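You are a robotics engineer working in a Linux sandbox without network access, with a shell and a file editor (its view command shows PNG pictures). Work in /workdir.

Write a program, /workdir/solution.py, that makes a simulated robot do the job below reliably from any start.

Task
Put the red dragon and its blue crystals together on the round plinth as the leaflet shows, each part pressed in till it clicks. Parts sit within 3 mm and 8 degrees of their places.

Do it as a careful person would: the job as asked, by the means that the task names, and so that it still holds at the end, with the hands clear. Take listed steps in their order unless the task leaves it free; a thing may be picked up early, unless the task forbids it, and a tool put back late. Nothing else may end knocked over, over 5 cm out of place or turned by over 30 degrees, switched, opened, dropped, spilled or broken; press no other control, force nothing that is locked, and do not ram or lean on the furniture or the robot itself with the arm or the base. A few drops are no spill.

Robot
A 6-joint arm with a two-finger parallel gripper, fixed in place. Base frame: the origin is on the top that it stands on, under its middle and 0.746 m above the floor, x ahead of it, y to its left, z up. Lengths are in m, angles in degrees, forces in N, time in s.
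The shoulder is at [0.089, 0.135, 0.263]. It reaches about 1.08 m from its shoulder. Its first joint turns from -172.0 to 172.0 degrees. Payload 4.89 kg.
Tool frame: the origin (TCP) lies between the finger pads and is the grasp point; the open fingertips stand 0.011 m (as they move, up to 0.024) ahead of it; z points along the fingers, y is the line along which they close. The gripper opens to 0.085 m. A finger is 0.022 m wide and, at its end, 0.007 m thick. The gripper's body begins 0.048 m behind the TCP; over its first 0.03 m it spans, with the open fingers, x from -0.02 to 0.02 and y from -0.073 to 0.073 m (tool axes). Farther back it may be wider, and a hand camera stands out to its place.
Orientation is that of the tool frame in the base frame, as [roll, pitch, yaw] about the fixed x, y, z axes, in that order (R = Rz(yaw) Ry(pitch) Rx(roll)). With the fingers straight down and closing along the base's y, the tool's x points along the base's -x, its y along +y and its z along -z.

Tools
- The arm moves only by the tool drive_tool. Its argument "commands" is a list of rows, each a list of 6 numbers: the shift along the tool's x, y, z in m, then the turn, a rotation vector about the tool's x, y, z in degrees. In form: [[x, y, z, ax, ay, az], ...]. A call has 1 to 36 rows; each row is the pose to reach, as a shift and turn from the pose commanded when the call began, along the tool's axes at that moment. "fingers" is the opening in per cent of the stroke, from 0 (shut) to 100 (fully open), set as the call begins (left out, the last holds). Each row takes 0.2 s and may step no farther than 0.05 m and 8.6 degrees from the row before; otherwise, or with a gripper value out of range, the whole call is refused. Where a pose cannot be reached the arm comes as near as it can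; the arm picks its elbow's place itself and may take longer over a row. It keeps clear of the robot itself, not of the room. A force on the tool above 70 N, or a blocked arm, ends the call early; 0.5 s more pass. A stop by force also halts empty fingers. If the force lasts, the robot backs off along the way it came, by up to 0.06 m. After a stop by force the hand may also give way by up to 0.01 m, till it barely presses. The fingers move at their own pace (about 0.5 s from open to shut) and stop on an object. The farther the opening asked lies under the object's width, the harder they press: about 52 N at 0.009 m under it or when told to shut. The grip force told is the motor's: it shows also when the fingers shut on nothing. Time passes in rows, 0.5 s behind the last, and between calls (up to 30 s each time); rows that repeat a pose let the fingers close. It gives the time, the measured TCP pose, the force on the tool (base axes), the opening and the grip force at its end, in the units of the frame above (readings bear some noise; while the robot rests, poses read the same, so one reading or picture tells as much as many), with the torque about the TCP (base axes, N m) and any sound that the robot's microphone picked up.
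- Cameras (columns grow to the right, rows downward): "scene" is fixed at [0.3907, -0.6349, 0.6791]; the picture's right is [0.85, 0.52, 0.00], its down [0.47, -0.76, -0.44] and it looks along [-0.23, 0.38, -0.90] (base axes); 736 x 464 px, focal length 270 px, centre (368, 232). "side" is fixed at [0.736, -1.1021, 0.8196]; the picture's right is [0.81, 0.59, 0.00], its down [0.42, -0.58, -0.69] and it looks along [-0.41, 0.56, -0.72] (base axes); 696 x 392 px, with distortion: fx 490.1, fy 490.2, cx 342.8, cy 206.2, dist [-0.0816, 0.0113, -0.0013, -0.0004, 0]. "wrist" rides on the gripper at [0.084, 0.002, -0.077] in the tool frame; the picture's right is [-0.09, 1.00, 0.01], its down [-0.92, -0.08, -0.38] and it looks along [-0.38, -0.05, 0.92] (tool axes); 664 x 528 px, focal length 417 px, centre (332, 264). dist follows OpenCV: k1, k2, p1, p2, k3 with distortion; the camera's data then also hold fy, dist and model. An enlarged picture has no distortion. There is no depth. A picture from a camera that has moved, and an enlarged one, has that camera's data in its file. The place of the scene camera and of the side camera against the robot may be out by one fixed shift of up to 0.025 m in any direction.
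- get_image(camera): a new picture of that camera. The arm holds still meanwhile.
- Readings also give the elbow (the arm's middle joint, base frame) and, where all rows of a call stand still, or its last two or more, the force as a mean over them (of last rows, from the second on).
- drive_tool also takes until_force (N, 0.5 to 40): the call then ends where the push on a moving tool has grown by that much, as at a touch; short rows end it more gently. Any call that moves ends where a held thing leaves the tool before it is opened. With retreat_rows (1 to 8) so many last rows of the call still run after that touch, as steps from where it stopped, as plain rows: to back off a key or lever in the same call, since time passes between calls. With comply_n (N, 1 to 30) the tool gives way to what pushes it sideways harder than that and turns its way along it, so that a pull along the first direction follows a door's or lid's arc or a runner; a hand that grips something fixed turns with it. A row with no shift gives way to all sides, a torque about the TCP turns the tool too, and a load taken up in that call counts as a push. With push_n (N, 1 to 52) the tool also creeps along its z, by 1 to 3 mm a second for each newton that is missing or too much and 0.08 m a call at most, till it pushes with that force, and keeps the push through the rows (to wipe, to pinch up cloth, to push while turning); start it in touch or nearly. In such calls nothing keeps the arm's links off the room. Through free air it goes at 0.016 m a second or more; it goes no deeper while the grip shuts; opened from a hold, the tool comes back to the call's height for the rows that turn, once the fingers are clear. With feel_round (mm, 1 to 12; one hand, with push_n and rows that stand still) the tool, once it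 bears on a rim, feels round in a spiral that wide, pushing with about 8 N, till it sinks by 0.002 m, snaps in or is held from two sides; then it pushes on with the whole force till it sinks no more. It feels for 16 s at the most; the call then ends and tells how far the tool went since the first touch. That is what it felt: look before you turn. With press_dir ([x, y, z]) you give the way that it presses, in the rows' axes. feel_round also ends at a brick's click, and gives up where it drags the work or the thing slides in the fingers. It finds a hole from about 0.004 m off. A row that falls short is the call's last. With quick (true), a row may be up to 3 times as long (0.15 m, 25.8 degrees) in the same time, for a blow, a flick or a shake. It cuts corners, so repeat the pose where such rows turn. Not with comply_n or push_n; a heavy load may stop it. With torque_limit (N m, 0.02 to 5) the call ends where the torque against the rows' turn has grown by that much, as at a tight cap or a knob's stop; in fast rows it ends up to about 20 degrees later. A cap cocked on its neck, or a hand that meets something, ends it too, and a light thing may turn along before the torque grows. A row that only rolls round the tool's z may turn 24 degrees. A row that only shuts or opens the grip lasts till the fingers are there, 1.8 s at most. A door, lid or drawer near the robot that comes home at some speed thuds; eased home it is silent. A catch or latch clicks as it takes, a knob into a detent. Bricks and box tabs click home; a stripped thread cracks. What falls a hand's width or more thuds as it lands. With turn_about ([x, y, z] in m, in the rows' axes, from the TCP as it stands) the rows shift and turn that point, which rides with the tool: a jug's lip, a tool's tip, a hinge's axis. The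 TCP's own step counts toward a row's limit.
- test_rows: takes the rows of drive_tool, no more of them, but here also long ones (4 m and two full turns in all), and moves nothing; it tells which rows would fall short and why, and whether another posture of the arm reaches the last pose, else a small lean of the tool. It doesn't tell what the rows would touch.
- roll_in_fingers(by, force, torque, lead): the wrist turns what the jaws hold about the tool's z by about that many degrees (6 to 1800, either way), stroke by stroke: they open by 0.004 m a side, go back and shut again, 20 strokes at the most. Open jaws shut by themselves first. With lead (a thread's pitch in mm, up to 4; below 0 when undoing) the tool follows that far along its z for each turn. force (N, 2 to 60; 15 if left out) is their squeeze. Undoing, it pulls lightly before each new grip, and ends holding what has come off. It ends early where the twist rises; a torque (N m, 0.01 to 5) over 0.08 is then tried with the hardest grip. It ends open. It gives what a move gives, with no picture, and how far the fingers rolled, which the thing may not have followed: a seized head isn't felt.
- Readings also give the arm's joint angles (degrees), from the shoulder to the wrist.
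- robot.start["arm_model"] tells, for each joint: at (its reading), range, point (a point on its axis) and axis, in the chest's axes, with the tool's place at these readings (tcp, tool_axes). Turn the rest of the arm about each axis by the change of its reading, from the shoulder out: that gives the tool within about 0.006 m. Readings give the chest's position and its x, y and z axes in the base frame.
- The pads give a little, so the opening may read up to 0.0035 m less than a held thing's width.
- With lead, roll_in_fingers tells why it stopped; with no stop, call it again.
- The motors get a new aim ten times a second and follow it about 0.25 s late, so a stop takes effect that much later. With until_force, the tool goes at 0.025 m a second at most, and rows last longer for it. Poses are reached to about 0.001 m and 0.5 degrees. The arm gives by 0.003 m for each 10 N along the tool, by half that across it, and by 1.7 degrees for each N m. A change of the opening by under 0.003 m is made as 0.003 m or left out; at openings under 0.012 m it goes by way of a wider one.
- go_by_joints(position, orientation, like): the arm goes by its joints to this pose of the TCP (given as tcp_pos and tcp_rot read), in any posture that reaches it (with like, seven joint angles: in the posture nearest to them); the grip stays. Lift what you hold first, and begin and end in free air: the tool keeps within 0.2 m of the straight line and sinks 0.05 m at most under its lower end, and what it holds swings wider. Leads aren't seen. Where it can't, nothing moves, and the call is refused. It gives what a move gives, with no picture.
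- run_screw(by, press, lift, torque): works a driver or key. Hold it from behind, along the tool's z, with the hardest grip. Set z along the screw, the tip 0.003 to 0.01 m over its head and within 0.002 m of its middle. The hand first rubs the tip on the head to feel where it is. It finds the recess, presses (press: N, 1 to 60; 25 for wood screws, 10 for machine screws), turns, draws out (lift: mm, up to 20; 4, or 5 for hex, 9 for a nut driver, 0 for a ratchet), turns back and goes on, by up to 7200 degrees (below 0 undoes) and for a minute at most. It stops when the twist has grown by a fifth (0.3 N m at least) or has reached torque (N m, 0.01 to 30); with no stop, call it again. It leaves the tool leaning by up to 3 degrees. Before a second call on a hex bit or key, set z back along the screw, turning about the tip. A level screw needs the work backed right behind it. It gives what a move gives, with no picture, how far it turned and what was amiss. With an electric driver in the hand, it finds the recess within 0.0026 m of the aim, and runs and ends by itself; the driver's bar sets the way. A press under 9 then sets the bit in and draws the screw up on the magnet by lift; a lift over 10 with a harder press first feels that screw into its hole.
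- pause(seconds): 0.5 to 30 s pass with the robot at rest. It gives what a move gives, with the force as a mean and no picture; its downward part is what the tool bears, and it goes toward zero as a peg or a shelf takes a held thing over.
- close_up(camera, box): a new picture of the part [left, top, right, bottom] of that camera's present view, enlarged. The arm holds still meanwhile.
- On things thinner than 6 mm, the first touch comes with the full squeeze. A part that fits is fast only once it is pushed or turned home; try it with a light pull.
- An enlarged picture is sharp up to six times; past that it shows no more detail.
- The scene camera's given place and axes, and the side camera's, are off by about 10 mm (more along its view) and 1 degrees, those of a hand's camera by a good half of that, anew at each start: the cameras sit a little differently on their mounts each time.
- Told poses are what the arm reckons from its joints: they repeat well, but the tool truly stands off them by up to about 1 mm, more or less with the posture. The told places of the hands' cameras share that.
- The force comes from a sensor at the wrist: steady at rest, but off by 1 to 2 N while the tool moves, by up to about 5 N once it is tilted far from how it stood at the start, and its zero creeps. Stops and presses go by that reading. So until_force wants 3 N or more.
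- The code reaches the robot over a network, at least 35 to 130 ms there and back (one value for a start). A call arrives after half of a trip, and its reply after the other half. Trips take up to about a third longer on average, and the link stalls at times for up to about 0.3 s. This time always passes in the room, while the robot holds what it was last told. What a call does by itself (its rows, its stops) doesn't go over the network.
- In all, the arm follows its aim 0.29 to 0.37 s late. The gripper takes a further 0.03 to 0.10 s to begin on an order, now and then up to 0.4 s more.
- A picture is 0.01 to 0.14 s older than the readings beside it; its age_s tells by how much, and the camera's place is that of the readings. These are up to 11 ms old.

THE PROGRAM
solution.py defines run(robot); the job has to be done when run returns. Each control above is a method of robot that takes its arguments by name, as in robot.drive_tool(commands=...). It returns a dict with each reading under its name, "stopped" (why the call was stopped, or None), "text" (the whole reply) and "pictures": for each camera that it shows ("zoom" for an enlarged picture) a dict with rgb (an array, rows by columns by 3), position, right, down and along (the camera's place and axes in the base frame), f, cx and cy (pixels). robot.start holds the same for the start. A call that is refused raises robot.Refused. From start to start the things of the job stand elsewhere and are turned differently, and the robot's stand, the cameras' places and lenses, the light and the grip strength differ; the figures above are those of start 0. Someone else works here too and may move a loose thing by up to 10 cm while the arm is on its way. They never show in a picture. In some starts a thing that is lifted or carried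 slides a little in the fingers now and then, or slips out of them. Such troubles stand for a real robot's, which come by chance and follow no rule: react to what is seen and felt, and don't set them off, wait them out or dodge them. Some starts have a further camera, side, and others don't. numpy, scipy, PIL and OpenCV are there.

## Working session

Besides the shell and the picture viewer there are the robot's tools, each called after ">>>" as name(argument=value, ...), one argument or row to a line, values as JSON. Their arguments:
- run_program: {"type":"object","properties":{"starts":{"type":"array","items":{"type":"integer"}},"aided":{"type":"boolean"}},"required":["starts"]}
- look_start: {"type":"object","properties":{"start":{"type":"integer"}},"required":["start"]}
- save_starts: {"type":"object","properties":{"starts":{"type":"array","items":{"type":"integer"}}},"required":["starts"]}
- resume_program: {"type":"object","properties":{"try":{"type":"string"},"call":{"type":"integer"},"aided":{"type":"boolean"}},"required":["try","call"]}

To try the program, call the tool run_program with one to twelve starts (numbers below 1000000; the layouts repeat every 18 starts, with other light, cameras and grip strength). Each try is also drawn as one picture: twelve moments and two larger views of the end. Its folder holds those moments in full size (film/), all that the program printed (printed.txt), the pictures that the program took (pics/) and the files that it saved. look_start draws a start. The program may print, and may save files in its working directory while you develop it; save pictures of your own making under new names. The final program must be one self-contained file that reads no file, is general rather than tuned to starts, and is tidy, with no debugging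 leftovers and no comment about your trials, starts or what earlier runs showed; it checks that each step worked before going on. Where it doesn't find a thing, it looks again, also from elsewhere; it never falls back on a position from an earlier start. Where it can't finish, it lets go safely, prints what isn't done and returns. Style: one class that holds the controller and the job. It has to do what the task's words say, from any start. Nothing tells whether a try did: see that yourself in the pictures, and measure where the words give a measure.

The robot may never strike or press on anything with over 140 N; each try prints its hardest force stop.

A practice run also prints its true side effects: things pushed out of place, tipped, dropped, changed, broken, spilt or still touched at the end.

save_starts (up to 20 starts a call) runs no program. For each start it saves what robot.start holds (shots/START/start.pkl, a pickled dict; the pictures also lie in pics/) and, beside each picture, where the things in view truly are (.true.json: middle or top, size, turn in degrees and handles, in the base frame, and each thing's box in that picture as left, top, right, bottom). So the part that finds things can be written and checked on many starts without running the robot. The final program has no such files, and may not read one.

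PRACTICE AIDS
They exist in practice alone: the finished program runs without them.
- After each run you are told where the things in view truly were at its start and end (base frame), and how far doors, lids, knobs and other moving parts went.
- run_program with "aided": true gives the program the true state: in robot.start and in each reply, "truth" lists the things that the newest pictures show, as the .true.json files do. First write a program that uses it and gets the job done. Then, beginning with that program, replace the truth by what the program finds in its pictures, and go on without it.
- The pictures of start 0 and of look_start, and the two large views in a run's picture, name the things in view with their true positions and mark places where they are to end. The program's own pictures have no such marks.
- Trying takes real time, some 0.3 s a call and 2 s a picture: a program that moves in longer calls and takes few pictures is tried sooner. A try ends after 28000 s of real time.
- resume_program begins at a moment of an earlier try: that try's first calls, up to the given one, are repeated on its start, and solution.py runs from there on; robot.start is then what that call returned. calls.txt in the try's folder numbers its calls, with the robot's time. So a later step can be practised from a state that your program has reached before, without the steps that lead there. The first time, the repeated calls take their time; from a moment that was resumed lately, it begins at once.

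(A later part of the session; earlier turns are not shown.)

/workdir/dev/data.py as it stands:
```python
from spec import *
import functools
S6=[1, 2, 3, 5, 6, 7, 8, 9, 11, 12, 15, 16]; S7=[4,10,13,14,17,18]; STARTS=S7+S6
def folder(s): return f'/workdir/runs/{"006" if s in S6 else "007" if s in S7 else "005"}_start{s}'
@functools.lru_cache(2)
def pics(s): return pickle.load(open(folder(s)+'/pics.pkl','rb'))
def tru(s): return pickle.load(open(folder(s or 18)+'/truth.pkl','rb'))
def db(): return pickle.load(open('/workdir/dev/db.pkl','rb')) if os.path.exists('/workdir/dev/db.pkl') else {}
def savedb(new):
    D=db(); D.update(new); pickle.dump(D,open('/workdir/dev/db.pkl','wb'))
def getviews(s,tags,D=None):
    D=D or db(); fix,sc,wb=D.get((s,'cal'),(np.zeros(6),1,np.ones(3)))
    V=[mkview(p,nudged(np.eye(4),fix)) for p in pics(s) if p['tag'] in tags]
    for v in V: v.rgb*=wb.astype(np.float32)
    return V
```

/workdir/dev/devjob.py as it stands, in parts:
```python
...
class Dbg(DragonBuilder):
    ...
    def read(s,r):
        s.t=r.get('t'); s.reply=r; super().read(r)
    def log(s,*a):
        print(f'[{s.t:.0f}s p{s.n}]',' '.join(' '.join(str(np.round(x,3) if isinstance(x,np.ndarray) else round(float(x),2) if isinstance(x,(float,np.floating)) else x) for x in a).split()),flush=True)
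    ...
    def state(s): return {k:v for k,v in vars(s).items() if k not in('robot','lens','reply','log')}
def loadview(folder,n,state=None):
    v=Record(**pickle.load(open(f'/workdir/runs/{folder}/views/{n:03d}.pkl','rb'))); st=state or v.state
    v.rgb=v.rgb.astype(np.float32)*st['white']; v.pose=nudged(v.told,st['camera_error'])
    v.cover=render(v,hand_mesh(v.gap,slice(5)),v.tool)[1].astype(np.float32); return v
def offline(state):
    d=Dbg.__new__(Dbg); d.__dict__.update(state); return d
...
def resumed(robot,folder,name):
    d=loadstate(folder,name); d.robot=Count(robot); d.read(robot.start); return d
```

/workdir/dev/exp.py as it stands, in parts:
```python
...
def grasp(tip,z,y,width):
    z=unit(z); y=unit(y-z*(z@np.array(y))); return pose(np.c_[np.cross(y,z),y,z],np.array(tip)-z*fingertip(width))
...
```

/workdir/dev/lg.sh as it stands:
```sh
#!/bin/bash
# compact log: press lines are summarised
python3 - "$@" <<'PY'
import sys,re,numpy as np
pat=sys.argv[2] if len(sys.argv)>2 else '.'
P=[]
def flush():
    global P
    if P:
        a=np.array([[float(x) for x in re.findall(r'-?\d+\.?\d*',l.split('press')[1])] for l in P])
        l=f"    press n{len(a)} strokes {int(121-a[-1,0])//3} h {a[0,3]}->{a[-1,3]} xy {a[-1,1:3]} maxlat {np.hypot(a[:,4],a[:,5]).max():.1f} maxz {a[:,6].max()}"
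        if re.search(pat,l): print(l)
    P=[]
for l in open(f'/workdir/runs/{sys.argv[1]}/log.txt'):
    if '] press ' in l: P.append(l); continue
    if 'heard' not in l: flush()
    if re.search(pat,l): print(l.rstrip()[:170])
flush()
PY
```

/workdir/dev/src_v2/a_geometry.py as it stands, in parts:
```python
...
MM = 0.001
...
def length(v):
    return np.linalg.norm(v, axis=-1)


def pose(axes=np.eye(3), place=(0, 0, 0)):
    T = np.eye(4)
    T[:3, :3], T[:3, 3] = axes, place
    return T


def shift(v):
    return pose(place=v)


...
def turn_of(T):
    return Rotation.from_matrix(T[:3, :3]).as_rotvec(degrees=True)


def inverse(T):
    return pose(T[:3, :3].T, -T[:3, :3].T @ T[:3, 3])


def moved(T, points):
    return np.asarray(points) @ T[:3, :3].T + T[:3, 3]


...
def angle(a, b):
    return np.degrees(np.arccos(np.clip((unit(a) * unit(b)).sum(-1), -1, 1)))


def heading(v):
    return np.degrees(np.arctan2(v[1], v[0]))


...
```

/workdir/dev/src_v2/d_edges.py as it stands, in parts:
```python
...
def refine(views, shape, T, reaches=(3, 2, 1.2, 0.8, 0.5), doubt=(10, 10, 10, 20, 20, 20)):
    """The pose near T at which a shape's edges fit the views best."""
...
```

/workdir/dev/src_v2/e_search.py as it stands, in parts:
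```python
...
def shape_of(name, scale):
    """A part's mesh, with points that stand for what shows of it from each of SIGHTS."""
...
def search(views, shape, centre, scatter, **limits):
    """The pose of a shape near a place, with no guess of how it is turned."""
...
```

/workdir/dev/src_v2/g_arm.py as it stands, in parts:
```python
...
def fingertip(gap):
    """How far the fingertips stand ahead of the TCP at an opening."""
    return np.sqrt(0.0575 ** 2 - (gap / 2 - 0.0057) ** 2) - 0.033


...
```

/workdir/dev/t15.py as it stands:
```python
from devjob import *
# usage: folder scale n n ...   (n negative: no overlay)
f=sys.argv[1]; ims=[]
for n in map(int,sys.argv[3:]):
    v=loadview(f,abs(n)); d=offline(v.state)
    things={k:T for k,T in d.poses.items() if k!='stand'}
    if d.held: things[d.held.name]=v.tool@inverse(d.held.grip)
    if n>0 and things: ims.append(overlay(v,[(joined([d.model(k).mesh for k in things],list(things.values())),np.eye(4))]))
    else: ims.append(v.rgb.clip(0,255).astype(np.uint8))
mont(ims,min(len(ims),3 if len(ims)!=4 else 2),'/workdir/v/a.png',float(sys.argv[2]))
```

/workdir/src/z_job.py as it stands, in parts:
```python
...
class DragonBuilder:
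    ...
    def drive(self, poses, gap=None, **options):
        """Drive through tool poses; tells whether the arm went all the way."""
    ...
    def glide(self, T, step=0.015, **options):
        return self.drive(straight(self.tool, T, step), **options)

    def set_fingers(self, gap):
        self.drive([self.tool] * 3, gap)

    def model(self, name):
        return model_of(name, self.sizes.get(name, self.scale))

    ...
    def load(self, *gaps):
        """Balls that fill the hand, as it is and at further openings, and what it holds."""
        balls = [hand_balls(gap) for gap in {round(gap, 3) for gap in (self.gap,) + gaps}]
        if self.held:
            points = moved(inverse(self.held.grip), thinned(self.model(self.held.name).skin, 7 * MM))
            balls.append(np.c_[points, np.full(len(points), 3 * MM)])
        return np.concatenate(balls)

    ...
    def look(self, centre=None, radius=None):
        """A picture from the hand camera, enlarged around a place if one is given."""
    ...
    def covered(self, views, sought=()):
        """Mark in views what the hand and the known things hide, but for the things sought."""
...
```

View /workdir/v/a.png

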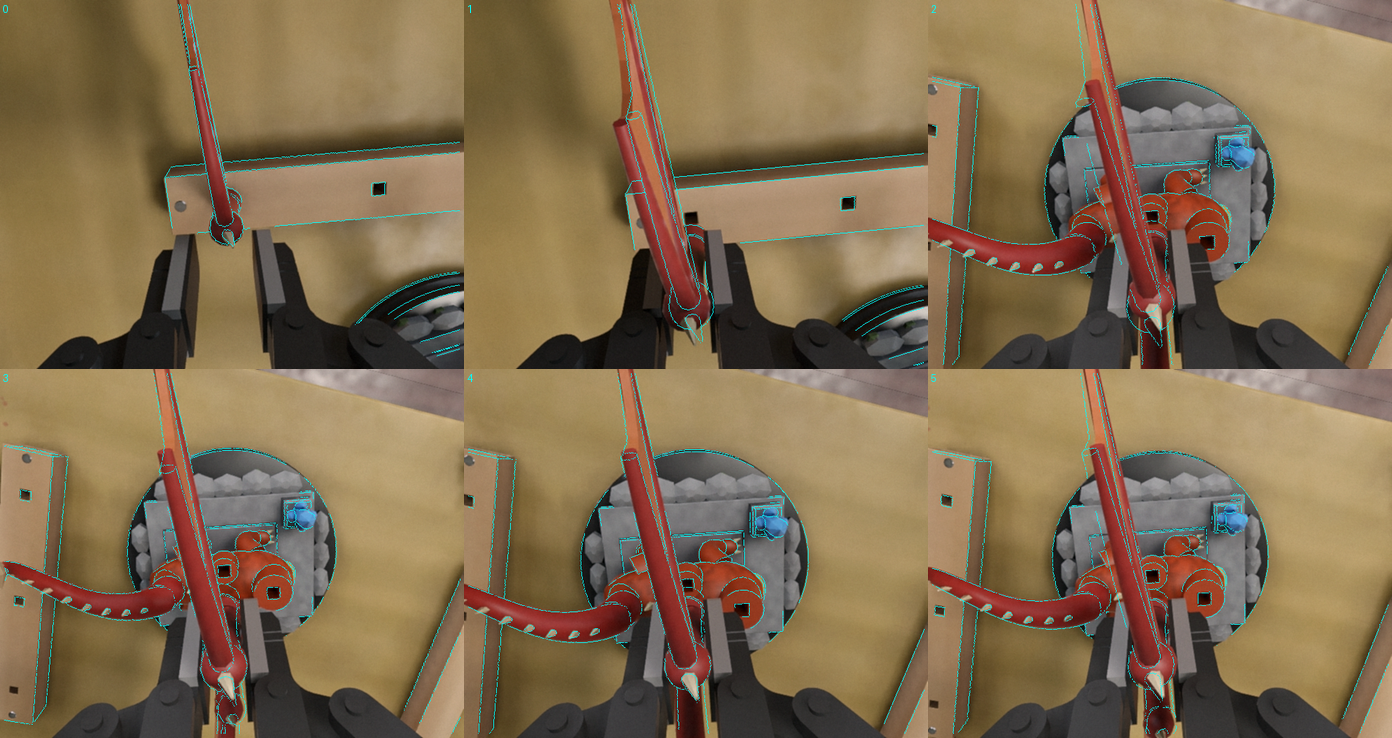

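```bash
cd /workdir && cat > dev/t21.py <<'EOF'
from devjob import *
f=sys.argv[1]; first=None
for n in map(int,sys.argv[2:]):
    v=loadview(f,n); d=offline(v.state); h=d.held
    if not h: continue
    first=first if first is not None else h.grip
    P=d.model(h.name).mesh.points; c=(P.min(0)+P.max(0))/2
    T=v.tool@inverse(h.grip); T0=v.tool@inverse(first)
    t=min(v.truth,key=lambda t:length(t['centre']-moved(T,c)))
    E=inverse(T0)@T
    print(n,'prior vs first',(E[:3,3]/MM).round(1),turn_of(E).round(1),'| true-first',((t['centre']-moved(T0,c))@T0[:3,:3]/MM).round(1),'tilt true',t['tilt'],'first',angle(T0[:3,2],UP).round(1),'yaw',t['yaw'],heading(T0[:,0]).round(1))
EOF
python dev/t21.py 030_start10 104 105 106 107 108 109 110 111; cat > solution.py <<'EOF'
import sys; sys.path.insert(0,'/workdir/dev')
from devjob import *
def run(robot):
    d=resumed(robot,'030_start0','left wing'); d.n=0
    print(d.gap,d.reply['gripper_force'])
    for k in range(9):
        d.drive([shift(UP*0.003)@d.tool]); print(d.gap,d.reply['gripper_force'],d.force,d.reply['moment'],d.reply['stopped'])
        if k%3==0: d.look()
EOF
```

```text
104 prior vs first [0. 0. 0.] [0. 0. 0.] | true-first [0.4 0.4 0.7] tilt true 2 first 2.9 yaw 87.0 85.3
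105 prior vs first [3.7 1.3 4. ] [ 0.2 -1.1 -0.5] | true-first [ 1.6  1.  -2.6] tilt true 4 first 1.2 yaw 15.0 13.0
106 prior vs first [5.5 2.1 1.1] [ 1.1 -2.  -0.6] | true-first [ 1.3  0.4 -2.9] tilt true 4 first 1.3 yaw 15.0 13.0
107 prior vs first [3.9 1.7 1.3] [ 0.7 -0.2 -0.5] | true-first [ 1.1  0.3 -2.5] tilt true 3 first 0.8 yaw 15.0 13.0
108 prior vs first [2.9 1.6 1.5] [ 0.5  0.7 -0.2] | true-first [ 1.8  0.9 -2.9] tilt true 3 first 0.9 yaw 14.0 12.6
109 prior vs first [2.6 1.7 1.4] [ 1.   1.2 -0.1] | true-first [ 1.8  0.  -3. ] tilt true 3 first 1.5 yaw 14.0 12.6
110 prior vs first [2.1 1.6 1.4] [ 1.   1.5 -0.1] | true-first [ 1.2  0.6 -3. ] tilt true 2 first 2.0 yaw 15.0 12.6
111 prior vs first [2.  1.8 1.7] [1.2 1.7 0.2] | true-first [ 2.   0.7 -3. ] tilt true 2 first 2.3 yaw 15.0 12.7
```

>>> resume_program(
  try="030_start0",
  call=659,
  aided=true,
)

```text
start 0: the program ran to its end; ended at 909 s after 12 calls; force stops 0; side effects: drake wing r is still touched; picture: runs/031_start0/film.png
truly, at the start (base frame, m): dragon plinth middle [0.149, -0.537, 0.008], turned 158.0 degrees; crystal cluster middle [0.377, -0.507, 0.005], turned 117.0 degrees; dragon body middle [0.361, -0.82, 0.02], turned 142.0 degrees; dragon tail middle [0.431, -0.669, 0.016], turned 95.0 degrees; dragon wing middle [0.171, -0.807, 0.064], turned 90.0 degrees; dragon wing middle [0.171, -0.321, 0.064], turned 90.0 degrees; dragon neck middle [0.313, -0.276, 0.004], turned -128.0 degrees; dragon head middle [0.459, -0.502, 0.004], turned 18.0 degrees
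truly, at the end (base frame, m): dragon plinth middle [0.149, -0.536, 0.008], turned 158.0 degrees; crystal cluster middle [0.133, -0.475, 0.04], turned 158.0 degrees; dragon body middle [0.146, -0.544, 0.052], turned 158.0 degrees; dragon tail middle [0.105, -0.597, 0.108], turned 155.0 degrees; dragon wing middle [0.206, -0.571, 0.132], turned 155.0 degrees; dragon wing middle [0.17, -0.321, 0.05], turned 89.0 degrees; dragon neck middle [0.313, -0.276, 0.004], turned -128.0 degrees; dragon head middle [0.459, -0.502, 0.004], turned 18.0 degrees; leaflet middle [-0.076, -0.509, 0.122], turned 89.0 degrees
0.0136 22.7
0.0136 22.6 [ 0.5  0.  -0.6] [0.02, 0.09, 0.04] None
0.0136 23.1 [ 0.3 -0.3 -0.7] [0.04, 0.06, 0.01] None
0.0136 22.1 [ 0.7 -0.4 -1.2] [0.09, 0.12, 0.04] None
0.0136 23.1 [ 0.4 -0.2 -0.4] [0.02, 0.08, 0.02] None
[904s p1] TRUE dragon wing [ 0.206 -0.571 0.132] -> [ 0.17 -0.322 0.076] 90.0 2
0.0129 18.5 [ 0.   0.  -0.9] [0.02, 0.02, 0.02] None
0.0129 18.7 [ 0.8 -0.2 -1. ] [0.03, 0.15, 0.03] None
0.0129 18.6 [ 0.6  0.3 -0.7] [-0.02, 0.11, 0.01] None
[907s p2] TRUE dragon wing [ 0.17 -0.322 0.076] -> [ 0.17 -0.321 0.044] 89.0 34
0.0129 18.6 [ 0.7 -0.5 -0.7] [0.08, 0.12, 0.03] None
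0.0129 18.5 [ 0.8  0.3 -1.1] [-0.02, 0.13, 0.04] None
```

```bash
cd /workdir && cat > dev/t22.py <<'EOF'
from devjob import *
import re
for f in sorted(sum((glob.glob(f'/workdir/runs/{p}*/log.txt') for p in sys.argv[1:]),[])):
    folder=f.split('/')[-2]; L=open(f).read().split('\n')
    for i,l in enumerate(L):
        if 'SETBACK' in l and 'slipped' in l:
            p=int(re.search(r' p(\d+)\]',l).group(1)); name=l.split('the ')[1].split(' slipped')[0]
            a,b=(pickle.load(open(f'/workdir/runs/{folder}/views/{q:03d}.pkl','rb')) for q in (p,p+1))
            at=b['state']['last_seen'][name]; c=None
            for q in range(p+1,p+6):
                tr=[t for t in pickle.load(open(f'/workdir/runs/{folder}/views/{q:03d}.pkl','rb'))['truth'] if name.split()[-1] in t['name']]
                if tr: c=min(tr,key=lambda t:t['centre'][2])['centre']; break
            print(folder,name,'before',a['tool'][:3,3].round(2),'lost at',at[:2].round(2),'landed',c,'flew',c and round(length((c-at)[:2]),2))
EOF
python dev/t22.py 021 030; dev/lg.sh 030_start11 | sed -n '/checkpoint tail/,/checkpoint right/p' | grep -v "plinth check\|locate\|pregr" | head -20;  dev/lg.sh 030_start13 | sed -n '/checkpoint crystal/,/478s/p' | grep -v "plinth check\|locate\|pregr\|aim" | head -24
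```

```text
021_start2 tail before [ 0.54 -0.05  0.08] lost at [ 0.55 -0.04] landed [0.518, 0.007, 0.019] flew 0.05
021_start3 tail before [0.9  0.07 0.05] lost at [0.96 0.23] landed [0.967, 0.243, 0.013] flew 0.02
021_start3 tail before [0.99 0.26 0.05] lost at [0.96 0.28] landed [1.135, 0.32, 0.013] flew 0.18
021_start4 neck before [ 0.2  -0.3   0.05] lost at [ 0.19 -0.33] landed [0.088, -0.318, 0.006] flew 0.11
021_start7 tail before [ 0.15 -0.38  0.05] lost at [ 0.23 -0.45] landed [0.156, -0.465, 0.003] flew 0.07
021_start8 body before [ 0.27 -0.92  0.07] lost at [ 0.22 -0.9 ] landed [-0.054, -1.191, 0.018] flew 0.4
030_start0 tail before [ 0.25 -0.8   0.07] lost at [ 0.4  -0.42] landed [0.408, -0.363, 0.016] flew 0.06
030_start0 left wing before [ 0.17 -0.38  0.1 ] lost at [ 0.17 -0.37] landed [0.196, -0.298, 0.009] flew 0.08
030_start10 body before [ 0.23 -0.85  0.06] lost at [ 0.1  -0.53] landed [0.079, -0.467, 0.029] flew 0.07
030_start10 tail before [ 0.08 -0.77  0.05] lost at [ 0.21 -0.58] landed [0.221, -0.447, 0.005] flew 0.13
030_start10 tail before [ 0.21 -0.46  0.05] lost at [ 0.25 -0.48] landed [0.222, -0.431, 0.015] flew 0.05
030_start9 left wing before [ 0.12 -0.35  0.1 ] lost at [ 0.12 -0.35] landed [0.123, -0.277, 0.039] flew 0.07
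[317s p55] === checkpoint tail call 241
[328s p58] plan tail 17.05 ['plinth', 'plinth'] () 0
[337s p58] grasp 11 z [ 0.18 -0.98 -0. ] tilt 35.0
[341s p59] gripped 15.2 15.17 [0.2 2.2 1.9]
[345s p60] in hand 0.87 [ 0.3 1.5 -1.1] [4.8 3.3 6.3] sd [0.3 0.4 0.4 0.3 0.3 0.4] gap 15.2
[352s p60] SETBACK there is no place for the tail in this grip
[363s p63] plan tail 20.29 ['plinth', 'plinth'] () 0
[372s p63] grasp 11 z [ 0.18 -0.98 -0. ] tilt 36.0
[376s p64] gripped 15.5 15.17 [-0.3 2.8 2.5]
[379s p65] in hand 0.88 [-2.1 2.2 -0.7] [5.7 9.8 6.3] sd [0.3 0.4 0.4 0.3 0.3 0.4] gap 15.5
[387s p65] SETBACK there is no place for the tail in this grip
[404s p70] plan tail 23.57 ['plinth', 'plinth'] () 0
[413s p70] grasp 11 z [ 0.18 -0.98 -0. ] tilt 37.0
[417s p71] gripped 15.2 15.17 [-0.6 2.3 2.4]
[420s p72] in hand 0.88 [-1.2 2.4 -1.1] [6.1 9.9 7. ] sd [0.3 0.4 0.4 0.3 0.3 0.4] gap 15.2
[428s p72] SETBACK there is no place for the tail in this grip
[439s p75] plan tail 26.71 ['plinth', 'plinth'] () 0
[448s p75] grasp 11 z [ 0.18 -0.98 -0. ] tilt 36.0
[453s p76] gripped 15.2 15.17 [-0.2 2.1 2.2]
[456s p77] in hand 0.89 [-3.7 2.1 -0.5] [ 6.9 18.9 8.4] sd [0.3 0.4 0.4 0.3 0.3 0.4] gap 15.2
[133s p27] === checkpoint crystal call 84
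[143s p30] plan crystal inf False () 0
[143s p30] plan crystal 11.92 ['plinth'] ['left wing'] 0
[143s p30] plan left wing 1.88 ['right rack'] () 2
[155s p30] grasp 0 z [ 0.26 0. -0.97] tilt 12.0
[159s p31] gripped 14.1 12.53 [-0.4 -1.5 0.5]
[162s p32] in hand 0.81 [2.9 1.1 0.7] [ 0.5 -1.7 0.2] sd [0.5 0.3 0.7 0.2 0.6 0.2] gap 14.1
[170s p32] carried to right rack 0.08 up [0. 0. 1.] tilt 14.0
[172s p33] in hand 0.83 [2.8 0.7 0.1] [ 0.6 -1.8 -0.2] sd [0.5 0.3 0.6 0.2 0.5 0.1] gap 14.1
    press n51 strokes 40 h 12.4->12.5 xy [-2.8  0.2] maxlat 3.4 maxz 6.7
[242s p34] in hand 0.89 [0.7 0.7 0. ] [ 0.6 -0.1 -0.1] sd [0.5 0.4 0.6 0.3 0.6 0.2] gap 14.1
[244s p34] carried to right rack 0.08 up [0. 0. 1.] tilt 12.0
[245s p35] in hand 0.87 [ 0.5 0. -0.2] [ 0.1 -0.2 0. ] sd [0.5 0.5 0.6 0.5 0.6 0.3] gap 14.1
    press n51 strokes 40 h 12.2->11.9 xy [-1.4 -1.3] maxlat 2.8 maxz 7.6
[316s p36] in hand 0.89 [-0.4 -0.5 -1. ] [-0.1 0.6 0.1] sd [0.6 0.6 0.7 0.6 0.8 0.4] gap 14.1
[318s p36] carried to right rack 0.08 up [0. 0. 1.] tilt 12.0
[320s p37] in hand 0.9 [-2.1 -1. 0.9] [-1. 1.9 -0.4] sd [0.5 0.3 0.6 0.2 0.7 0.1] gap 14.1
    press n53 strokes 40 h 12.5->10.1 xy [2.3 0.4] maxlat 7.2 maxz 9.6
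[391s p38] in hand 0.86 [-1.2 -0.5 2.2] [ 0. 0.7 -0.3] sd [0.5 0.3 0.6 0.2 0.7 0.2] gap 14.1
[394s p38] carried to right rack 0.09 up [-0. 0. 1.] tilt 15.0
[395s p39] in hand 0.91 [-0.9 -0. 0.5] [-0.2 0.5 -0.1] sd [0.5 0.3 0.6 0.2 0.7 0.1] gap 14.1
    press n51 strokes 40 h 15.7->15.4 xy [ 0.3 -2.1] maxlat 4.2 maxz 7.7
[478s p39] SETBACK the left wing didn't go into its hole
```

```bash
cd /workdir && grep -n '"left wing"' -A22 src/b_shapes.py | cut -c1-170 | head -40;  grep -n '"tail": \[' -A22 src/b_shapes.py | cut -c1-170; python dev/t15.py 030_start0 0.7 119 120 -123 -124 -125 -126
```

```text
6:WINGS, RACKS = ("right wing", "left wing"), ("right rack", "left rack")
7-WING = [
8-    ("block", GREY, ONE, [[0, 0, -10.5, 2.1, 2.1], [0, 0, -8.9, 3.7, 3.7], [0, 0, 0, 3.7, 3.7]]),
9-    ("stack", RED, ONE, [[0, 0, 0, 8.3], [0.7, 0, 11.1, 7.4]]),
10-    ("tube", RED, ONE, [[0.2, 0.1, 7, 6.9], [4.1, 0.9, 37, 6.1], [11, -0.1, 66, 5.8]]),
11-    ("ball", RED, ONE, [[11.9, -0.4, 69.7, 6.4, 6.3, 6.5]]),
12-    ("cone", IVORY, ONE, [[12.6, 0.6, 71, 3.1], [9.7, -2.8, 82.3, 0.2]]),
13-    ("tube", RED, ONE, [[11.9, -0.4, 69.7, 3.3], [38.4, 1.8, 88.9, 2.3], [65.7, 4.1, 103.7, 1.1]]),
14-    ("tube", RED, ONE, [[11.9, -0.4, 69.7, 3.3], [58.8, 4.8, 73.8, 2.3], [109.5, 10.7, 73, 1.2]]),
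15-    ("tube", RED, ONE, [[11.9, -0.4, 69.7, 3.2], [58, 6.9, 51.4, 2.2], [101.9, 14, 29, 1.1]]),
16-    ("tube", RED, ONE, [[11.9, -0.4, 69.7, 3.3], [34, 4.6, 42.5, 2.2], [56.3, 9.8, 9.6, 1.1]]),
17-    ("sheet", SKIN, ONE, [[11.9, -0.4, 69.7], [65.7, 4.1, 103.7], [68.6, 5.2, 91], [88.1, 8, 77.1], [89.2, 8, 74.4],
18-                          [109.5, 10.7, 73], [92.7, 9.9, 60.5], [90.9, 11.3, 43.9], [97.8, 13.1, 33.5], [101.9, 14, 29],
19-                          [81.8, 11.4, 30.2], [66.4, 9.7, 26.6], [57.6, 9.4, 17.2], [56.3, 9.8, 9.6], [42.9, 7.4, 16.8],
20-                          [29.2, 5.1, 20.5], [18, 3.5, 19.7], [3, 1.7, 12.4]]),
21-]
22-SOLIDS = {
23:    "left wing": WING,
24-    "right wing": [(kind, colour, (-1,), rows) for kind, colour, _, rows in WING],
25-    "plinth": [
26-        ("disc", BLACK, ONE, [[0, 0, 0, 89], [0, 0, 1.5, 89], [0, 0, 11.9, 87], [0, 0, 18.3, 87]]),
27-        ("block", GREY, ONE, [[0, 0, 18.3, 52.3, 65], [0, 0, 27.5, 52.3, 65]]),
28-        ("block", HOLE, ONE, [[0, 8.4, 27, 30, 44.6], [0, 8.4, 27.52, 30, 44.6]]),
29-        ("block", HOLE, ONE, [[37.7, -51.3, 27, 11.1, 11.1], [37.7, -51.3, 27.52, 11.1, 11.1]]),
30-        ("block", VAGUE, BOTH, [[60, 0, 18.3, 11.5, 55], [58, 0, 29, 10, 53]]),
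31-        ("block", VAGUE, ONE, [[0, 71, 18.3, 38, 8], [0, 71, 25.5, 36, 6]]),
32-        ("block", VAGUE, ONE, [[0, -71, 18.3, 38, 8], [0, -71, 25.5, 36, 6]]),
33-    ],
34-    "crystal": [
35-        ("block", GREY, ONE, [[0, 0, 0, 8.9, 8.9], [0, 0, 1.6, 10.5, 10.5], [0, 0, 16.3, 10.5, 10.5],
36-                              [0, 0, 17.9, 8.9, 8.9]]),
37-        ("cone", BLUE, ONE, [[0, 0, 17, 5.6], [0, 0, 44.2, 5.6], [0, 0, 50.3, 0.1]]),
38-        ("cone", BLUE, BOTH, [[5.1, 0, 17, 3.5], [7.4, 0, 29.7, 3.5], [8, 0, 35.5, 0.1]]),
39-        ("cone", BLUE, ONE, [[0, 5.1, 17, 3.5], [0, 7.4, 29.7, 3.5], [0, 8, 35.5, 0.1]]),
40-        ("cone", BLUE, ONE, [[0, -5.1, 17, 3.5], [0, -7.4, 29.7, 3.5], [0, -8, 35.5, 0.1]]),
41-    ],
42-    "body": [
43-        ("block", GREY, ONE, [[0, 0, 0, 27.6, 42.4], [0, 0, 1.6, 29.2, 44], [0, 0, 9.5, 29.2, 44]]),
44-        ("tube", RED, ONE, [[0, -48.1, 50.3, 5.8, 6.6], [0, -38, 49.7, 15.9, 15.2], [0, -20, 48.1, 20.4, 20.6],
45-                            [0, 2, 45.5, 18, 18], [0, 24, 43, 17.1, 17.2], [0, 40, 41.1, 12.1, 12.9],
67:    "tail": [
68-        ("block", GREY, ONE, [[0, 0, -10.5, 2.1, 2.1], [0, 0, -8.9, 3.7, 3.7], [0, 0, 0, 3.7, 3.7]]),
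69-        ("stack", RED, ONE, [[0, 0, 0, 10.5], [0.2, 3.3, 14.7, 9.9]]),
70-        ("tube", RED, ONE, [[0, 0.9, 11.6, 9], [0.5, 8.1, 19.6, 8.6], [1, 20.9, 23.3, 7.8], [3.5, 35.6, 23.1, 6.8],
71-                            [9.6, 49.1, 23.6, 5.8], [21.9, 61.8, 30.1, 4.6], [35.3, 66.3, 45.8, 3.3],
72-                            [38, 61.9, 59.3, 2.2]]),
73-        ("cone", IVORY, ONE, [[37, 61.8, 56.1, 0.5, 0.5], [38.2, 61.6, 61.9, 6.7, 2], [38.7, 58.7, 74.8, 0.1, 0.1]]),
74-        ("cone", IVORY, ONE, [[0.6, 8.3, 26.4, 2.1], [1, 10, 32.6, 0.3]]),
75-        ("cone", IVORY, ONE, [[0.7, 18, 29, 2.1], [1.5, 19.6, 35.2, 0.3]]),
76-        ("cone", IVORY, ONE, [[2.1, 28.9, 28.8, 2.1], [2.5, 30.4, 34.9, 0.3]]),
77-        ("cone", IVORY, ONE, [[4.9, 39.7, 27.4, 2.1], [5.5, 41.4, 33.9, 0.3]]),
78-        ("cone", IVORY, ONE, [[10.2, 49.5, 27.2, 2.1], [10.8, 51.6, 34.1, 0.3]]),
79-    ],
80-    "neck": [
81-        ("block", GREY, ONE, [[0, 0, -10.5, 2.1, 2.1], [0, 0, -8.9, 3.7, 3.7], [0, 0, 0, 3.7, 3.7]]),
82-        ("stack", RED, ONE, [[0, 0, 0, 12], [0, -1, 11.6, 11.3], [0, -4.6, 23.1, 10.5], [0, -8.2, 34.7, 9.9],
83-                             [0, -8.4, 46.2, 9.4]]),
84-        ("block", HOLE, ONE, [[0, -8.4, 45.7, 3.9, 3.9], [0, -8.4, 46.22, 3.9, 3.9]]),
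85-        ("ball", YELLOW, ONE, [[0, -9, 14.6, 6.9, 4.7, 5.2]]),
86-        ("ball", YELLOW, ONE, [[0, -11.7, 23.2, 6.9, 4.7, 5.2]]),
87-        ("ball", YELLOW, ONE, [[0, -14.4, 31.5, 6.9, 4.7, 5.2]]),
88-        ("ball", YELLOW, ONE, [[0, -15.3, 39.8, 6.9, 4.7, 5.2]]),
89-        ("cone", IVORY, ONE, [[0, 9.3, 6.5, 1.8], [0, 13.9, 9, 0.2]]),
```

View /workdir/v/a.png

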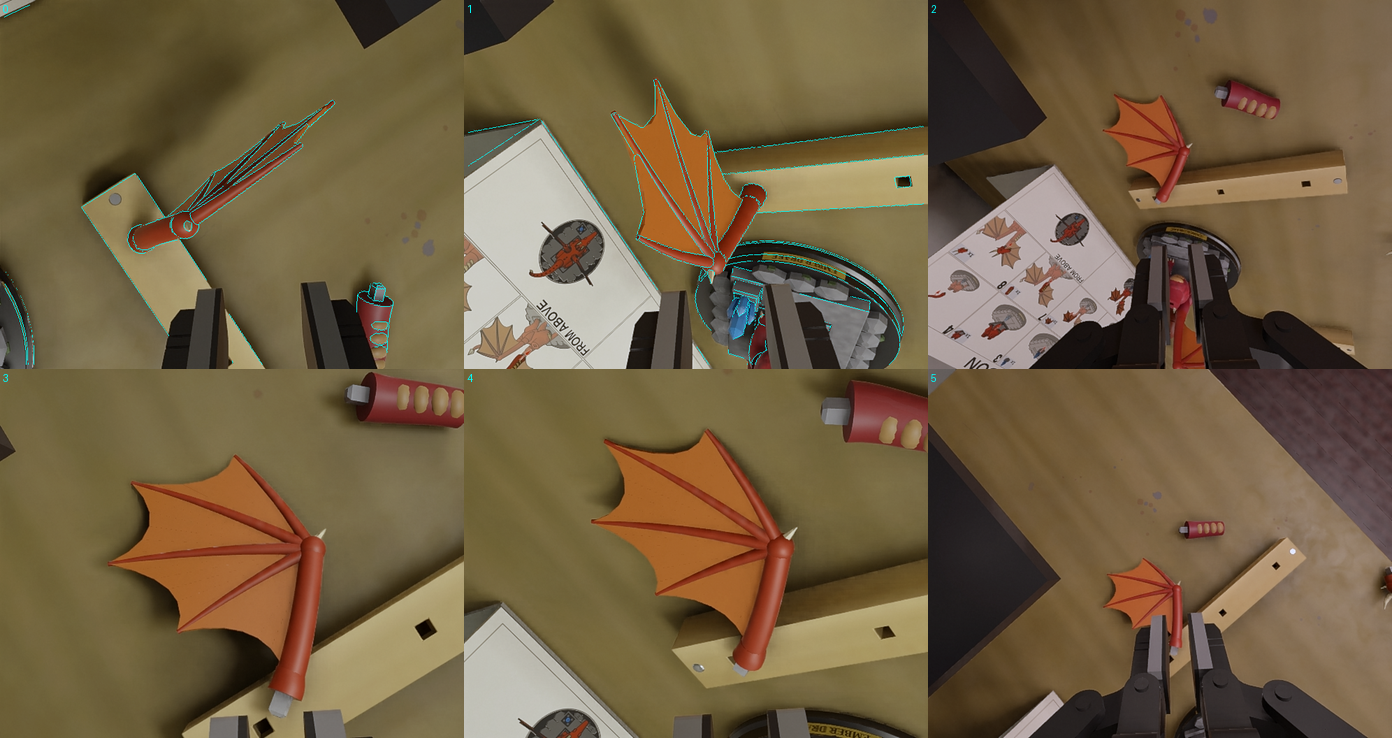

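```bash
cd /workdir && cat > solution.py <<'EOF'
import sys; sys.path.insert(0,'/workdir/dev')
from devjob import *
def run(robot):
    d=resumed(robot,'030_start0','left wing'); d.n=0; d.log=lambda *a:None
    W=loadview('030_start0',121).state['poses']['left wing']; sc=d.scale
    T0=d.tool; print('scale',sc)
    # width profile along the arm, fingertip height in the wing's axes
    for back in (-16,-12,-8,-4,0,3,6,9,12,16,20,26,32,38):
        d.set_fingers(0.022); d.glide(shift(W[:3,:3]@[0.18,0,1]*back*MM)@T0,0.006)
        d.set_fingers(0.009); g1=d.gap; f1=d.reply['gripper_force']; d.set_fingers(0)
        print((moved(inverse(W)@d.tool,UP*fingertip(d.gap))/sc/MM).round(1),round(g1/sc/MM,1),f1,round(d.gap/sc/MM,1),d.force)
    d.set_fingers(0.022); d.glide(T0,0.006); d.set_fingers(0)
    d.glide(shift(UP*0.025)@T0,0.005); robot.pause(seconds=3); d.look(); print(d.gap,[(t['centre'],t['tilt']) for t in d.robot.truth if 'wing' in t['name']])
    d.set_fingers(0.010); robot.pause(seconds=3); d.look(); print(d.gap,[(t['centre'],t['tilt']) for t in d.robot.truth if 'wing' in t['name']])
EOF
```

```text
(no output)
```

>>> resume_program(
  try="030_start0",
  call=658,
  aided=true,
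)

```text
start 0: the program ran to its end; ended at 993 s after 65 calls; force stops 0; side effects: drake wing r is still touched; picture: runs/032_start0/film.png
truly, at the start (base frame, m): dragon plinth middle [0.149, -0.537, 0.008], turned 158.0 degrees; crystal cluster middle [0.377, -0.507, 0.005], turned 117.0 degrees; dragon body middle [0.361, -0.82, 0.02], turned 142.0 degrees; dragon tail middle [0.431, -0.669, 0.016], turned 95.0 degrees; dragon wing middle [0.171, -0.807, 0.064], turned 90.0 degrees; dragon wing middle [0.171, -0.321, 0.064], turned 90.0 degrees; dragon neck middle [0.313, -0.276, 0.004], turned -128.0 degrees; dragon head middle [0.459, -0.502, 0.004], turned 18.0 degrees
truly, at the end (base frame, m): dragon plinth middle [0.149, -0.536, 0.008], turned 158.0 degrees; crystal cluster middle [0.133, -0.475, 0.04], turned 158.0 degrees; dragon body middle [0.146, -0.544, 0.052], turned 158.0 degrees; dragon tail middle [0.105, -0.597, 0.108], turned 155.0 degrees; dragon wing middle [0.206, -0.571, 0.132], turned 155.0 degrees; dragon wing middle [0.17, -0.321, 0.089], turned 90.0 degrees; dragon neck middle [0.313, -0.276, 0.004], turned -128.0 degrees; dragon head middle [0.459, -0.502, 0.004], turned 18.0 degrees; leaflet middle [-0.076, -0.509, 0.122], turned 89.0 degrees
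scale 0.9965384555603789
[ 5.4 -0.  10.6] 13.1 20.4 13.1 [ 5.1 -1.1  0.1]
[ 6.1  0.3 14.8] 13.6 16.6 13.1 [ 8.2  0.2 -0.7]
[ 6.2  0.8 19. ] 13.6 17.1 13.6 [ 8.9 -2.1 -0.3]
[ 7.8  0.8 22.9] 13.6 22.8 13.6 [ 9.1 -2.4 -0.1]
[ 7.9  1.3 27.4] 13.6 23.4 13.6 [ 9.3 -2.5 -0.3]
[ 8.4  1.4 29.6] 13.6 22.1 13.6 [10.1 -2.2 -0.6]
[ 9.6  1.4 33. ] 13.6 22.0 13.6 [ 7.6  0.1 -0.3]
[ 9.8  1.3 36.1] 13.1 17.1 13.1 [ 7.4 -0.3 -0.3]
[10.6  1.5 39.4] 13.1 18.1 13.1 [ 7.7  0.  -0.4]
[10.9  1.3 43.5] 13.1 18.2 13.1 [ 5.5 -0.9 -0.4]
[11.   1.6 46.4] 13.1 18.8 12.9 [ 4.6 -0.9 -0.3]
[13.2  1.7 53.1] 12.9 19.7 12.9 [ 1.   0.4 -0.2]
[13.5  1.6 59.4] 12.4 21.7 12.4 [ 0.5  0.4 -0.3]
[15.5  1.4 65.1] 12.4 16.6 12.4 [ 0.1 -0.1 -0.7]
0.0136 [([0.206, -0.571, 0.132], 0), ([0.17, -0.321, 0.089], 2)]
0.0136 [([0.206, -0.571, 0.132], 0), ([0.17, -0.321, 0.089], 2)]
```

```bash
cd /workdir && grep -n "def nudged" -A6 src/a_geometry.py; cat src/e_search.py; cat > dev/t23.py <<'EOF'
from devjob import *
import re
def cases(pats,want):
    for f in sorted(sum((glob.glob(f'/workdir/runs/{p}*/log.txt') for p in pats),[])):
        folder=f.split('/')[-2]; L=open(f).read().split('\n')
        for i,l in enumerate(L):
            if ' gripped ' not in l: continue
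            p=int(re.search(r' p(\d+)\]',l).group(1))
            if not os.path.exists(f'/workdir/runs/{folder}/views/{p+2:03d}.pkl'): continue
            a,b=loadview(folder,p+1),loadview(folder,p+2)
            if not(a.state['held'] and b.state['held'] and want in a.state['held'].name): continue
            yield folder,p,a,b
if __name__=='__main__':
  for folder,p,a,b in cases(['021','029','030'],'wing'):
    h=a.state['held']; sc=a.state['scale']; out=[]
    for v in (a,b):
        d=offline(v.state); T=v.tool@inverse(h.grip); sh=shape_of(h.name,sc); vs=d.covered([v],[h.name])
        pin=Record(mesh=sh.mesh,middle=np.multiply(HOLDS[h.name][0][0],sc*MM))
        f=refine(vs,pin,T,(6,4,3,2,1.2,.8,.5),(.3,.3,.3,4,4,4)); E=inverse(T)@f.pose
        g=refine(vs,pin,f.pose,(1.2,.8,.5,.5),(4,4,4,4,4,4)); F=inverse(T)@g.pose
        out.append(f'{f.share:.2f} {(E[:3,3]/MM).round(1)} {turn_of(E).round(1)} free {g.share:.2f} {(moved(F,pin.middle)/MM-pin.middle/MM).round(1)}')
    print(folder[:3],folder[9:],h.name[0],h.grasp.pose[0,[0,2]].round(1),' || '.join(' '.join(o.split()) for o in out))
EOF
cd dev && python t23.py
```

```text
57:def nudged(T, step, about=(0, 0, 0)):
58-    """T after a small step (mm, degrees) in its own axes."""
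59-    return T @ shift(np.asarray(step[:3]) * MM) @ turn(step[3:6], about)
60-
61-
62-def apart(A, B):
63-    """Distance and angle between two poses."""
# ---------------------------------------------------------------- finding a part by its colours

SIGHTS = directions(240)


def soft(x):
    return np.clip(0.5 + 0.5 * x, 0, 1)


def colour_maps(view):
    """How red, how blue and how pale each pixel is, against the picture's usual colour."""
    rgb = cv2.GaussianBlur(view.rgb, (0, 0), 0.7)
    yellow = np.log((rgb[..., 1] + 10) / (rgb[..., 2] + 10))
    red = redness(rgb) - 0.25 * yellow
    tint = np.hypot(redness(rgb), yellow)
    usual = np.clip(np.percentile(red[::4, ::4], 40), 0.15, 0.4)
    pale = soft((0.7 * np.clip(np.median(tint[::4, ::4]), 0.3, 0.6) - tint) / 0.08) * soft((rgb[..., 1] - 60) / 20)
    blue = soft((blueness(rgb) - 0.35) / 0.12)
    return soft((red - usual - 0.3) / 0.1), blue, pale * (1 - blue)


def evidence(view):
    """For each colour of the models, how much each pixel speaks for or against it."""
    red, blue, pale = colour_maps(view)
    votes = np.zeros((VAGUE + 1,) + red.shape, np.float32)
    votes[RED], votes[BLUE], votes[SKIN] = 2 * red - 1, 2 * blue - 1, 0.7 * red - 0.2
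    votes[GREY] = votes[IVORY] = 0.4 * pale - 0.2 - 0.8 * (red + blue)
    votes[YELLOW] = 0.2 - 0.8 * red - 0.5 * pale
    return votes


@cache
def shape_of(name, scale):
    """A part's mesh, with points that stand for what shows of it from each of SIGHTS."""
    mesh = mesh_of(SOLIDS[name], scale)
    middle = (mesh.points.min(0) + mesh.points.max(0)) / 2
    radius = length(mesh.points - middle).max()
    points, colours, areas = [], [], []
    for sight in SIGHTS:
        right = unit(np.cross(sight, UP))
        view = Record(pose=pose(np.c_[right, np.cross(sight, right), sight], middle - 0.3 * sight),
                      f=31 * 0.3 / radius, centre=np.array([32, 32]), rgb=np.empty((65, 65)))
        shown, near = render(view, mesh, np.eye(4))
        at = np.argwhere(shown >= 0)
        areas.append(len(at) * (radius / 31) ** 2)
        at = at[np.sort(np.arange(160) * 0.618034 % 1 * len(at)).astype(int)]
        points.append(view.pose[:3, 3] + rays(view, at[:, ::-1]) / near[tuple(at.T)][:, None])
        colours.append(mesh.colours[mesh.patches[shown[tuple(at.T)]]])
    points, colours = np.array(points), np.array(colours)
    heart = points[np.isin(colours, (RED, BLUE, SKIN))].mean(0)
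    return Record(mesh=mesh, middle=middle, radius=radius, heart=heart, points=(points - heart).astype(np.float32),
                  colours=colours, areas=np.array(areas))


def vote_map(view, centre, radius):
    """A view's evidence around a place, at about 0.7 mm a pixel, sharp and blurred."""
    seen = moved(inverse(view.pose), centre)
    votes = evidence(view)
    votes *= np.where(view.cover > 0, np.where(votes > 0, 0, view.cover * seen[2] < 1), 1)
    gain = min(1.0, max(seen[2], 0.05) / view.f / (0.7 * MM))
    sharp = np.pad([cv2.resize(v, None, fx=gain, fy=gain, interpolation=cv2.INTER_AREA) for v in votes],
                   ((0, 0), (1, 1), (1, 1)))
    blur = 0.08 * radius * view.f * gain / max(seen[2], 0.05)
    blurred = np.pad([cv2.GaussianBlur(v[1:-1, 1:-1], (0, 0), blur) for v in sharp], ((0, 0), (1, 1), (1, 1)))
    return Record(pose=view.pose, f=view.f * gain, centre=(view.centre + 0.5) * gain + 0.5, depth=seen[2],
                  votes=(blurred, sharp))


def vote(maps, shape, axes, hearts, sharp=True):
    """For many poses, the area that agrees with the pictures less the area that doesn't, in mm^2."""
    total = 0
    for view in maps:
        turned = (view.pose[:3, :3].T @ axes).astype(np.float32)
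        seen = moved(inverse(view.pose), hearts).astype(np.float32)
        sight = (np.einsum("nij,ni->nj", turned, seen) @ SIGHTS.T).argmax(1)
        pixels = to_pixels(view, shape.points[sight] @ turned.transpose(0, 2, 1) + seen[:, None])
        votes = view.votes[sharp]
        u, v = (np.clip(pixels[..., k] + 0.5, 0, votes.shape[2 - k] - 1).astype(int) for k in (0, 1))
        total = total + votes[shape.colours[sight], v, u].mean(1) * shape.areas[sight] * (view.depth / seen[:, 2]) ** 2
    return total / len(maps) / MM ** 2


def guesses(maps, shape, centre, scatter, turns=None, freedom=(1, 1, 1), count=10):
    """The best distinct poses of a shape around a place, found by random climbs from many turns."""
    rng = np.random.default_rng(1)
    turns = Rotation.random(1200, rng) if turns is None else turns
    hearts = centre + rng.normal(size=(len(turns), 3)) * scatter
    for keep, rounds, stride, sharp in ((1200, 7, 1.0, False), (300, 25, 0.6, False), (80, 50, 0.25, True)):
        score = vote(maps, shape, turns.as_matrix(), hearts, sharp)
        best = np.argsort(-score)[:keep]
        turns, hearts, score = turns[best], hearts[best], score[best]
        for _ in range(rounds):
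            step = rng.normal(size=(2, len(score), 3)) * rng.random((2, len(score), 1)) * stride
            tried = Rotation.from_rotvec(step[0] * freedom * 0.3) * turns, hearts + step[1] * 0.15 * shape.radius
            new = vote(maps, shape, tried[0].as_matrix(), tried[1], sharp)
            new[length(tried[1] - centre) > 3 * scatter + 0.4 * shape.radius] = -np.inf
            better = (new > score)[:, None]
            turns = Rotation.from_quat(np.where(better, tried[0].as_quat(), turns.as_quat()))
            hearts, score = np.where(better, tried[1], hearts), np.maximum(new, score)
    found = []
    for k in np.argsort(-score):
        T = pose(turns[k].as_matrix(), hearts[k]) @ shift(-shape.heart)
        if len(found) < count and all(apart(T, other.pose)[1] > 20 for other in found):
            found.append(Record(pose=T, score=score[k]))
    return found


def search(views, shape, centre, scatter, **limits):
    """The pose of a shape near a place, with no guess of how it is turned."""
    maps = [vote_map(view, centre, shape.radius) for view in views]
    best = None
    for guess in guesses(maps, shape, centre, scatter, **limits):
        fit = refine(views, shape, guess.pose, (3, 2, 2, 1.2, 0.8, 0.5))
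        if best is None or fit.share > best.share:
            best = fit
        if best.share > 0.8:
            break
    return best
021 1 r [ 1. -0.] 0.66 [-0.3 -0.1 0.1] [-0.4 0.4 -0.3] free 0.67 [0.4 0.4 0.7] || 0.71 [-0.2 -0.1 0.1] [-0.4 0.3 -0.3] free 0.75 [0.4 0.3 0.7]
021 1 l [1.  0.3] 0.88 [ 0.5 -0.2 0.1] [-0.6 -0.9 0.3] free 0.91 [-0.3 0.5 0.6] || 0.88 [ 0.5 -0.2 0. ] [-0.5 -0.9 0.3] free 0.87 [-0.2 0.5 0.5]
021 2 r [ 1. -0.] 0.46 [-0.1 -0.2 -0.1] [-0.3 0.1 -3.1] free 0.52 [-1.3 0.6 -1.9] || 0.40 [ 5.3 -0.6 0.8] [-1.6 -8. 0.2] free 0.46 [1.7 0.8 0. ]
021 2 l [1.  0.3] 0.95 [ 0.2 0. -0.1] [-0.1 -0.2 0.2] free 0.96 [ 0.3 0.2 -0.2] || 0.94 [ 0.2 -0.1 -0.1] [-0.1 -0.1 0.2] free 0.94 [ 0.5 0.2 -0.2]
021 4 l [-1.   0.3] 0.86 [ 0.2 -0.4 -0.1] [-1.1 -0.4 -0.4] free 0.88 [ 1.3 0.6 -1.8] || 0.92 [ 0.4 -0.3 -0.1] [-0.9 -0.7 1. ] free 0.94 [ 1.3 0.6 -1.9]
021 4 r [ 0.9 -0.5] 0.70 [-0.4 -0.2 -0.1] [-0.4 0.7 -0.3] free 0.77 [-1.2 0.2 -1.2] || 0.94 [-0.7 -0.1 -0.2] [-0.2 1.2 -1.2] free 0.96 [-0.6 0.1 -0.9]
021 4 l [-1.  -0.3] 0.74 [-0.2 0.4 0. ] [0.6 0.3 1.3] free 0.77 [-0.2 0.2 0.4] || 0.74 [-0.2 0.3 0.1] [0.4 0.4 1.2] free 0.73 [-0.2 0.2 0.6]
021 7 r [-1.  -0.3] 0.93 [-0.2 -0.1 0. ] [-0.4 0.4 -0.4] free 0.93 [-0.1 0.5 0.3] || 0.89 [-0.2 -0.1 0. ] [-0.4 0.4 -0.6] free 0.88 [-0.1 0.4 0.3]
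021 7 l [-1. -0.] 0.71 [ 0.2 0.3 -0. ] [ 0.5 -0.4 -0.1] free 0.73 [-0.8 0.1 0.4] || 0.71 [ 0.3 0.3 -0. ] [ 0.5 -0.6 0.2] free 0.73 [-0.8 0. 0.5]
029 1 r [ 1. -0.] 0.69 [-0.2 0.1 0. ] [ 0.3 0.4 -0.1] free 0.72 [ 0.7 -0.1 0.5] || 0.68 [-0.1 0.1 0.1] [ 0.3 0.2 -0.3] free 0.71 [ 0.4 -0. 0.4]
029 1 l [1.  0.3] 0.89 [ 0.6 -0.3 0. ] [-1.1 -1.1 0. ] free 0.92 [-0.3 0.9 0.5] || 0.83 [ 0.6 -0.4 -0. ] [-1. -1. 0.1] free 0.85 [-0.2 0.8 0.4]
030 0 r [1.  0.3] 0.69 [ 0.4 0.2 -0.1] [ 0.2 -0.3 -0.9] free 0.73 [1.4 0.5 1.3] || 0.70 [ 0.4 0.2 -0.1] [ 0.1 -0.2 -1. ] free 0.72 [1.2 0.3 1. ]
030 10 r [ 1.  -0.3] 0.82 [-0.5 -0.2 -0.3] [-0.9 1. -0.4] free 0.80 [ 0.3 1. -1. ] || 0.85 [-0.2 -0.2 -0.2] [-0.9 0.5 -1. ] free 0.87 [-0.5 1. -1.3]
030 10 l [1.  0.3] 0.55 [0.1 0.2 0. ] [-0.4 -0.4 -1. ] free 0.57 [0.4 1.7 0.9] || 0.88 [-2.7 -0.3 0.5] [-0.6 4.2 0.2] free 0.92 [0.9 0.6 0.5]
030 11 r [ 1. -0.] 0.76 [ 0.1 -0.1 0.1] [-0.2 -0.2 0. ] free 0.76 [0.3 0.1 0.7] || 0.70 [-0.1 -0.1 0.1] [-0. -0. -0.6] free 0.71 [ 0.7 -0. 1. ]
030 11 l [-1. -0.] 0.68 [0.3 0. 0.1] [-0.7 -0.3 -0.2] free 0.71 [-0.7 1. 1.2] || 0.69 [-1.3 0.1 0.5] [-0.4 2.4 -0.2] free 0.75 [-0.6 0.8 1.4]
030 12 r [1.  0.3] 0.68 [-0.1 0.4 -0. ] [0.8 0.2 0.2] free 0.72 [ 0.3 -0.2 0.7] || 0.79 [0.1 0.3 0. ] [ 0.8 -0.1 -1.7] free 0.77 [ 0.5 -0.3 1. ]
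030 12 l [1.  0.3] 0.45 [ 0.4 1.3 -0. ] [ 1.3 -0.7 1.2] free 0.71 [0.9 3.1 1. ] || 0.47 [ 0.4 1.2 -0. ] [ 1.2 -0.7 1.1] free 0.66 [1.4 2.9 1.1]
030 13 l [1.  0.3] 0.86 [-0.1 -0.1 0.1] [-0.3 0.1 0.3] free 0.87 [0.4 0.5 0.4] || 0.91 [-0.2 -0. 0.1] [-0.4 0.2 -0. ] free 0.90 [0. 0.6 0.1]
030 13 r [ 1. -0.] 0.72 [-0.5 -0.1 0.1] [-0.6 0.6 0.1] free 0.70 [-0.1 0.6 0.5] || 0.48 [5. 0.1 0.8] [-0.4 -7. 0.2] free 0.52 [1.8 0.7 0.7]
030 9 r [1.  0.3] 0.57 [-0.3 -0.6 -0. ] [-1.6 0.3 -0.9] free 0.64 [-0.7 1.2 -0.5] || 0.65 [-0.3 0.4 -0.1] [0.5 0.5 3.1] free 0.68 [-0.2 -0.5 -1.6]
030 9 l [0.5 0.9] 0.83 [-0.2 -0.1 -0.1] [-0.7 0.1 -0.3] free 0.84 [-0.3 0.7 0. ] || 0.78 [-0.2 0.1 -0. ] [-0.5 0.2 -0.3] free 0.80 [-0.4 0.9 0. ]
```

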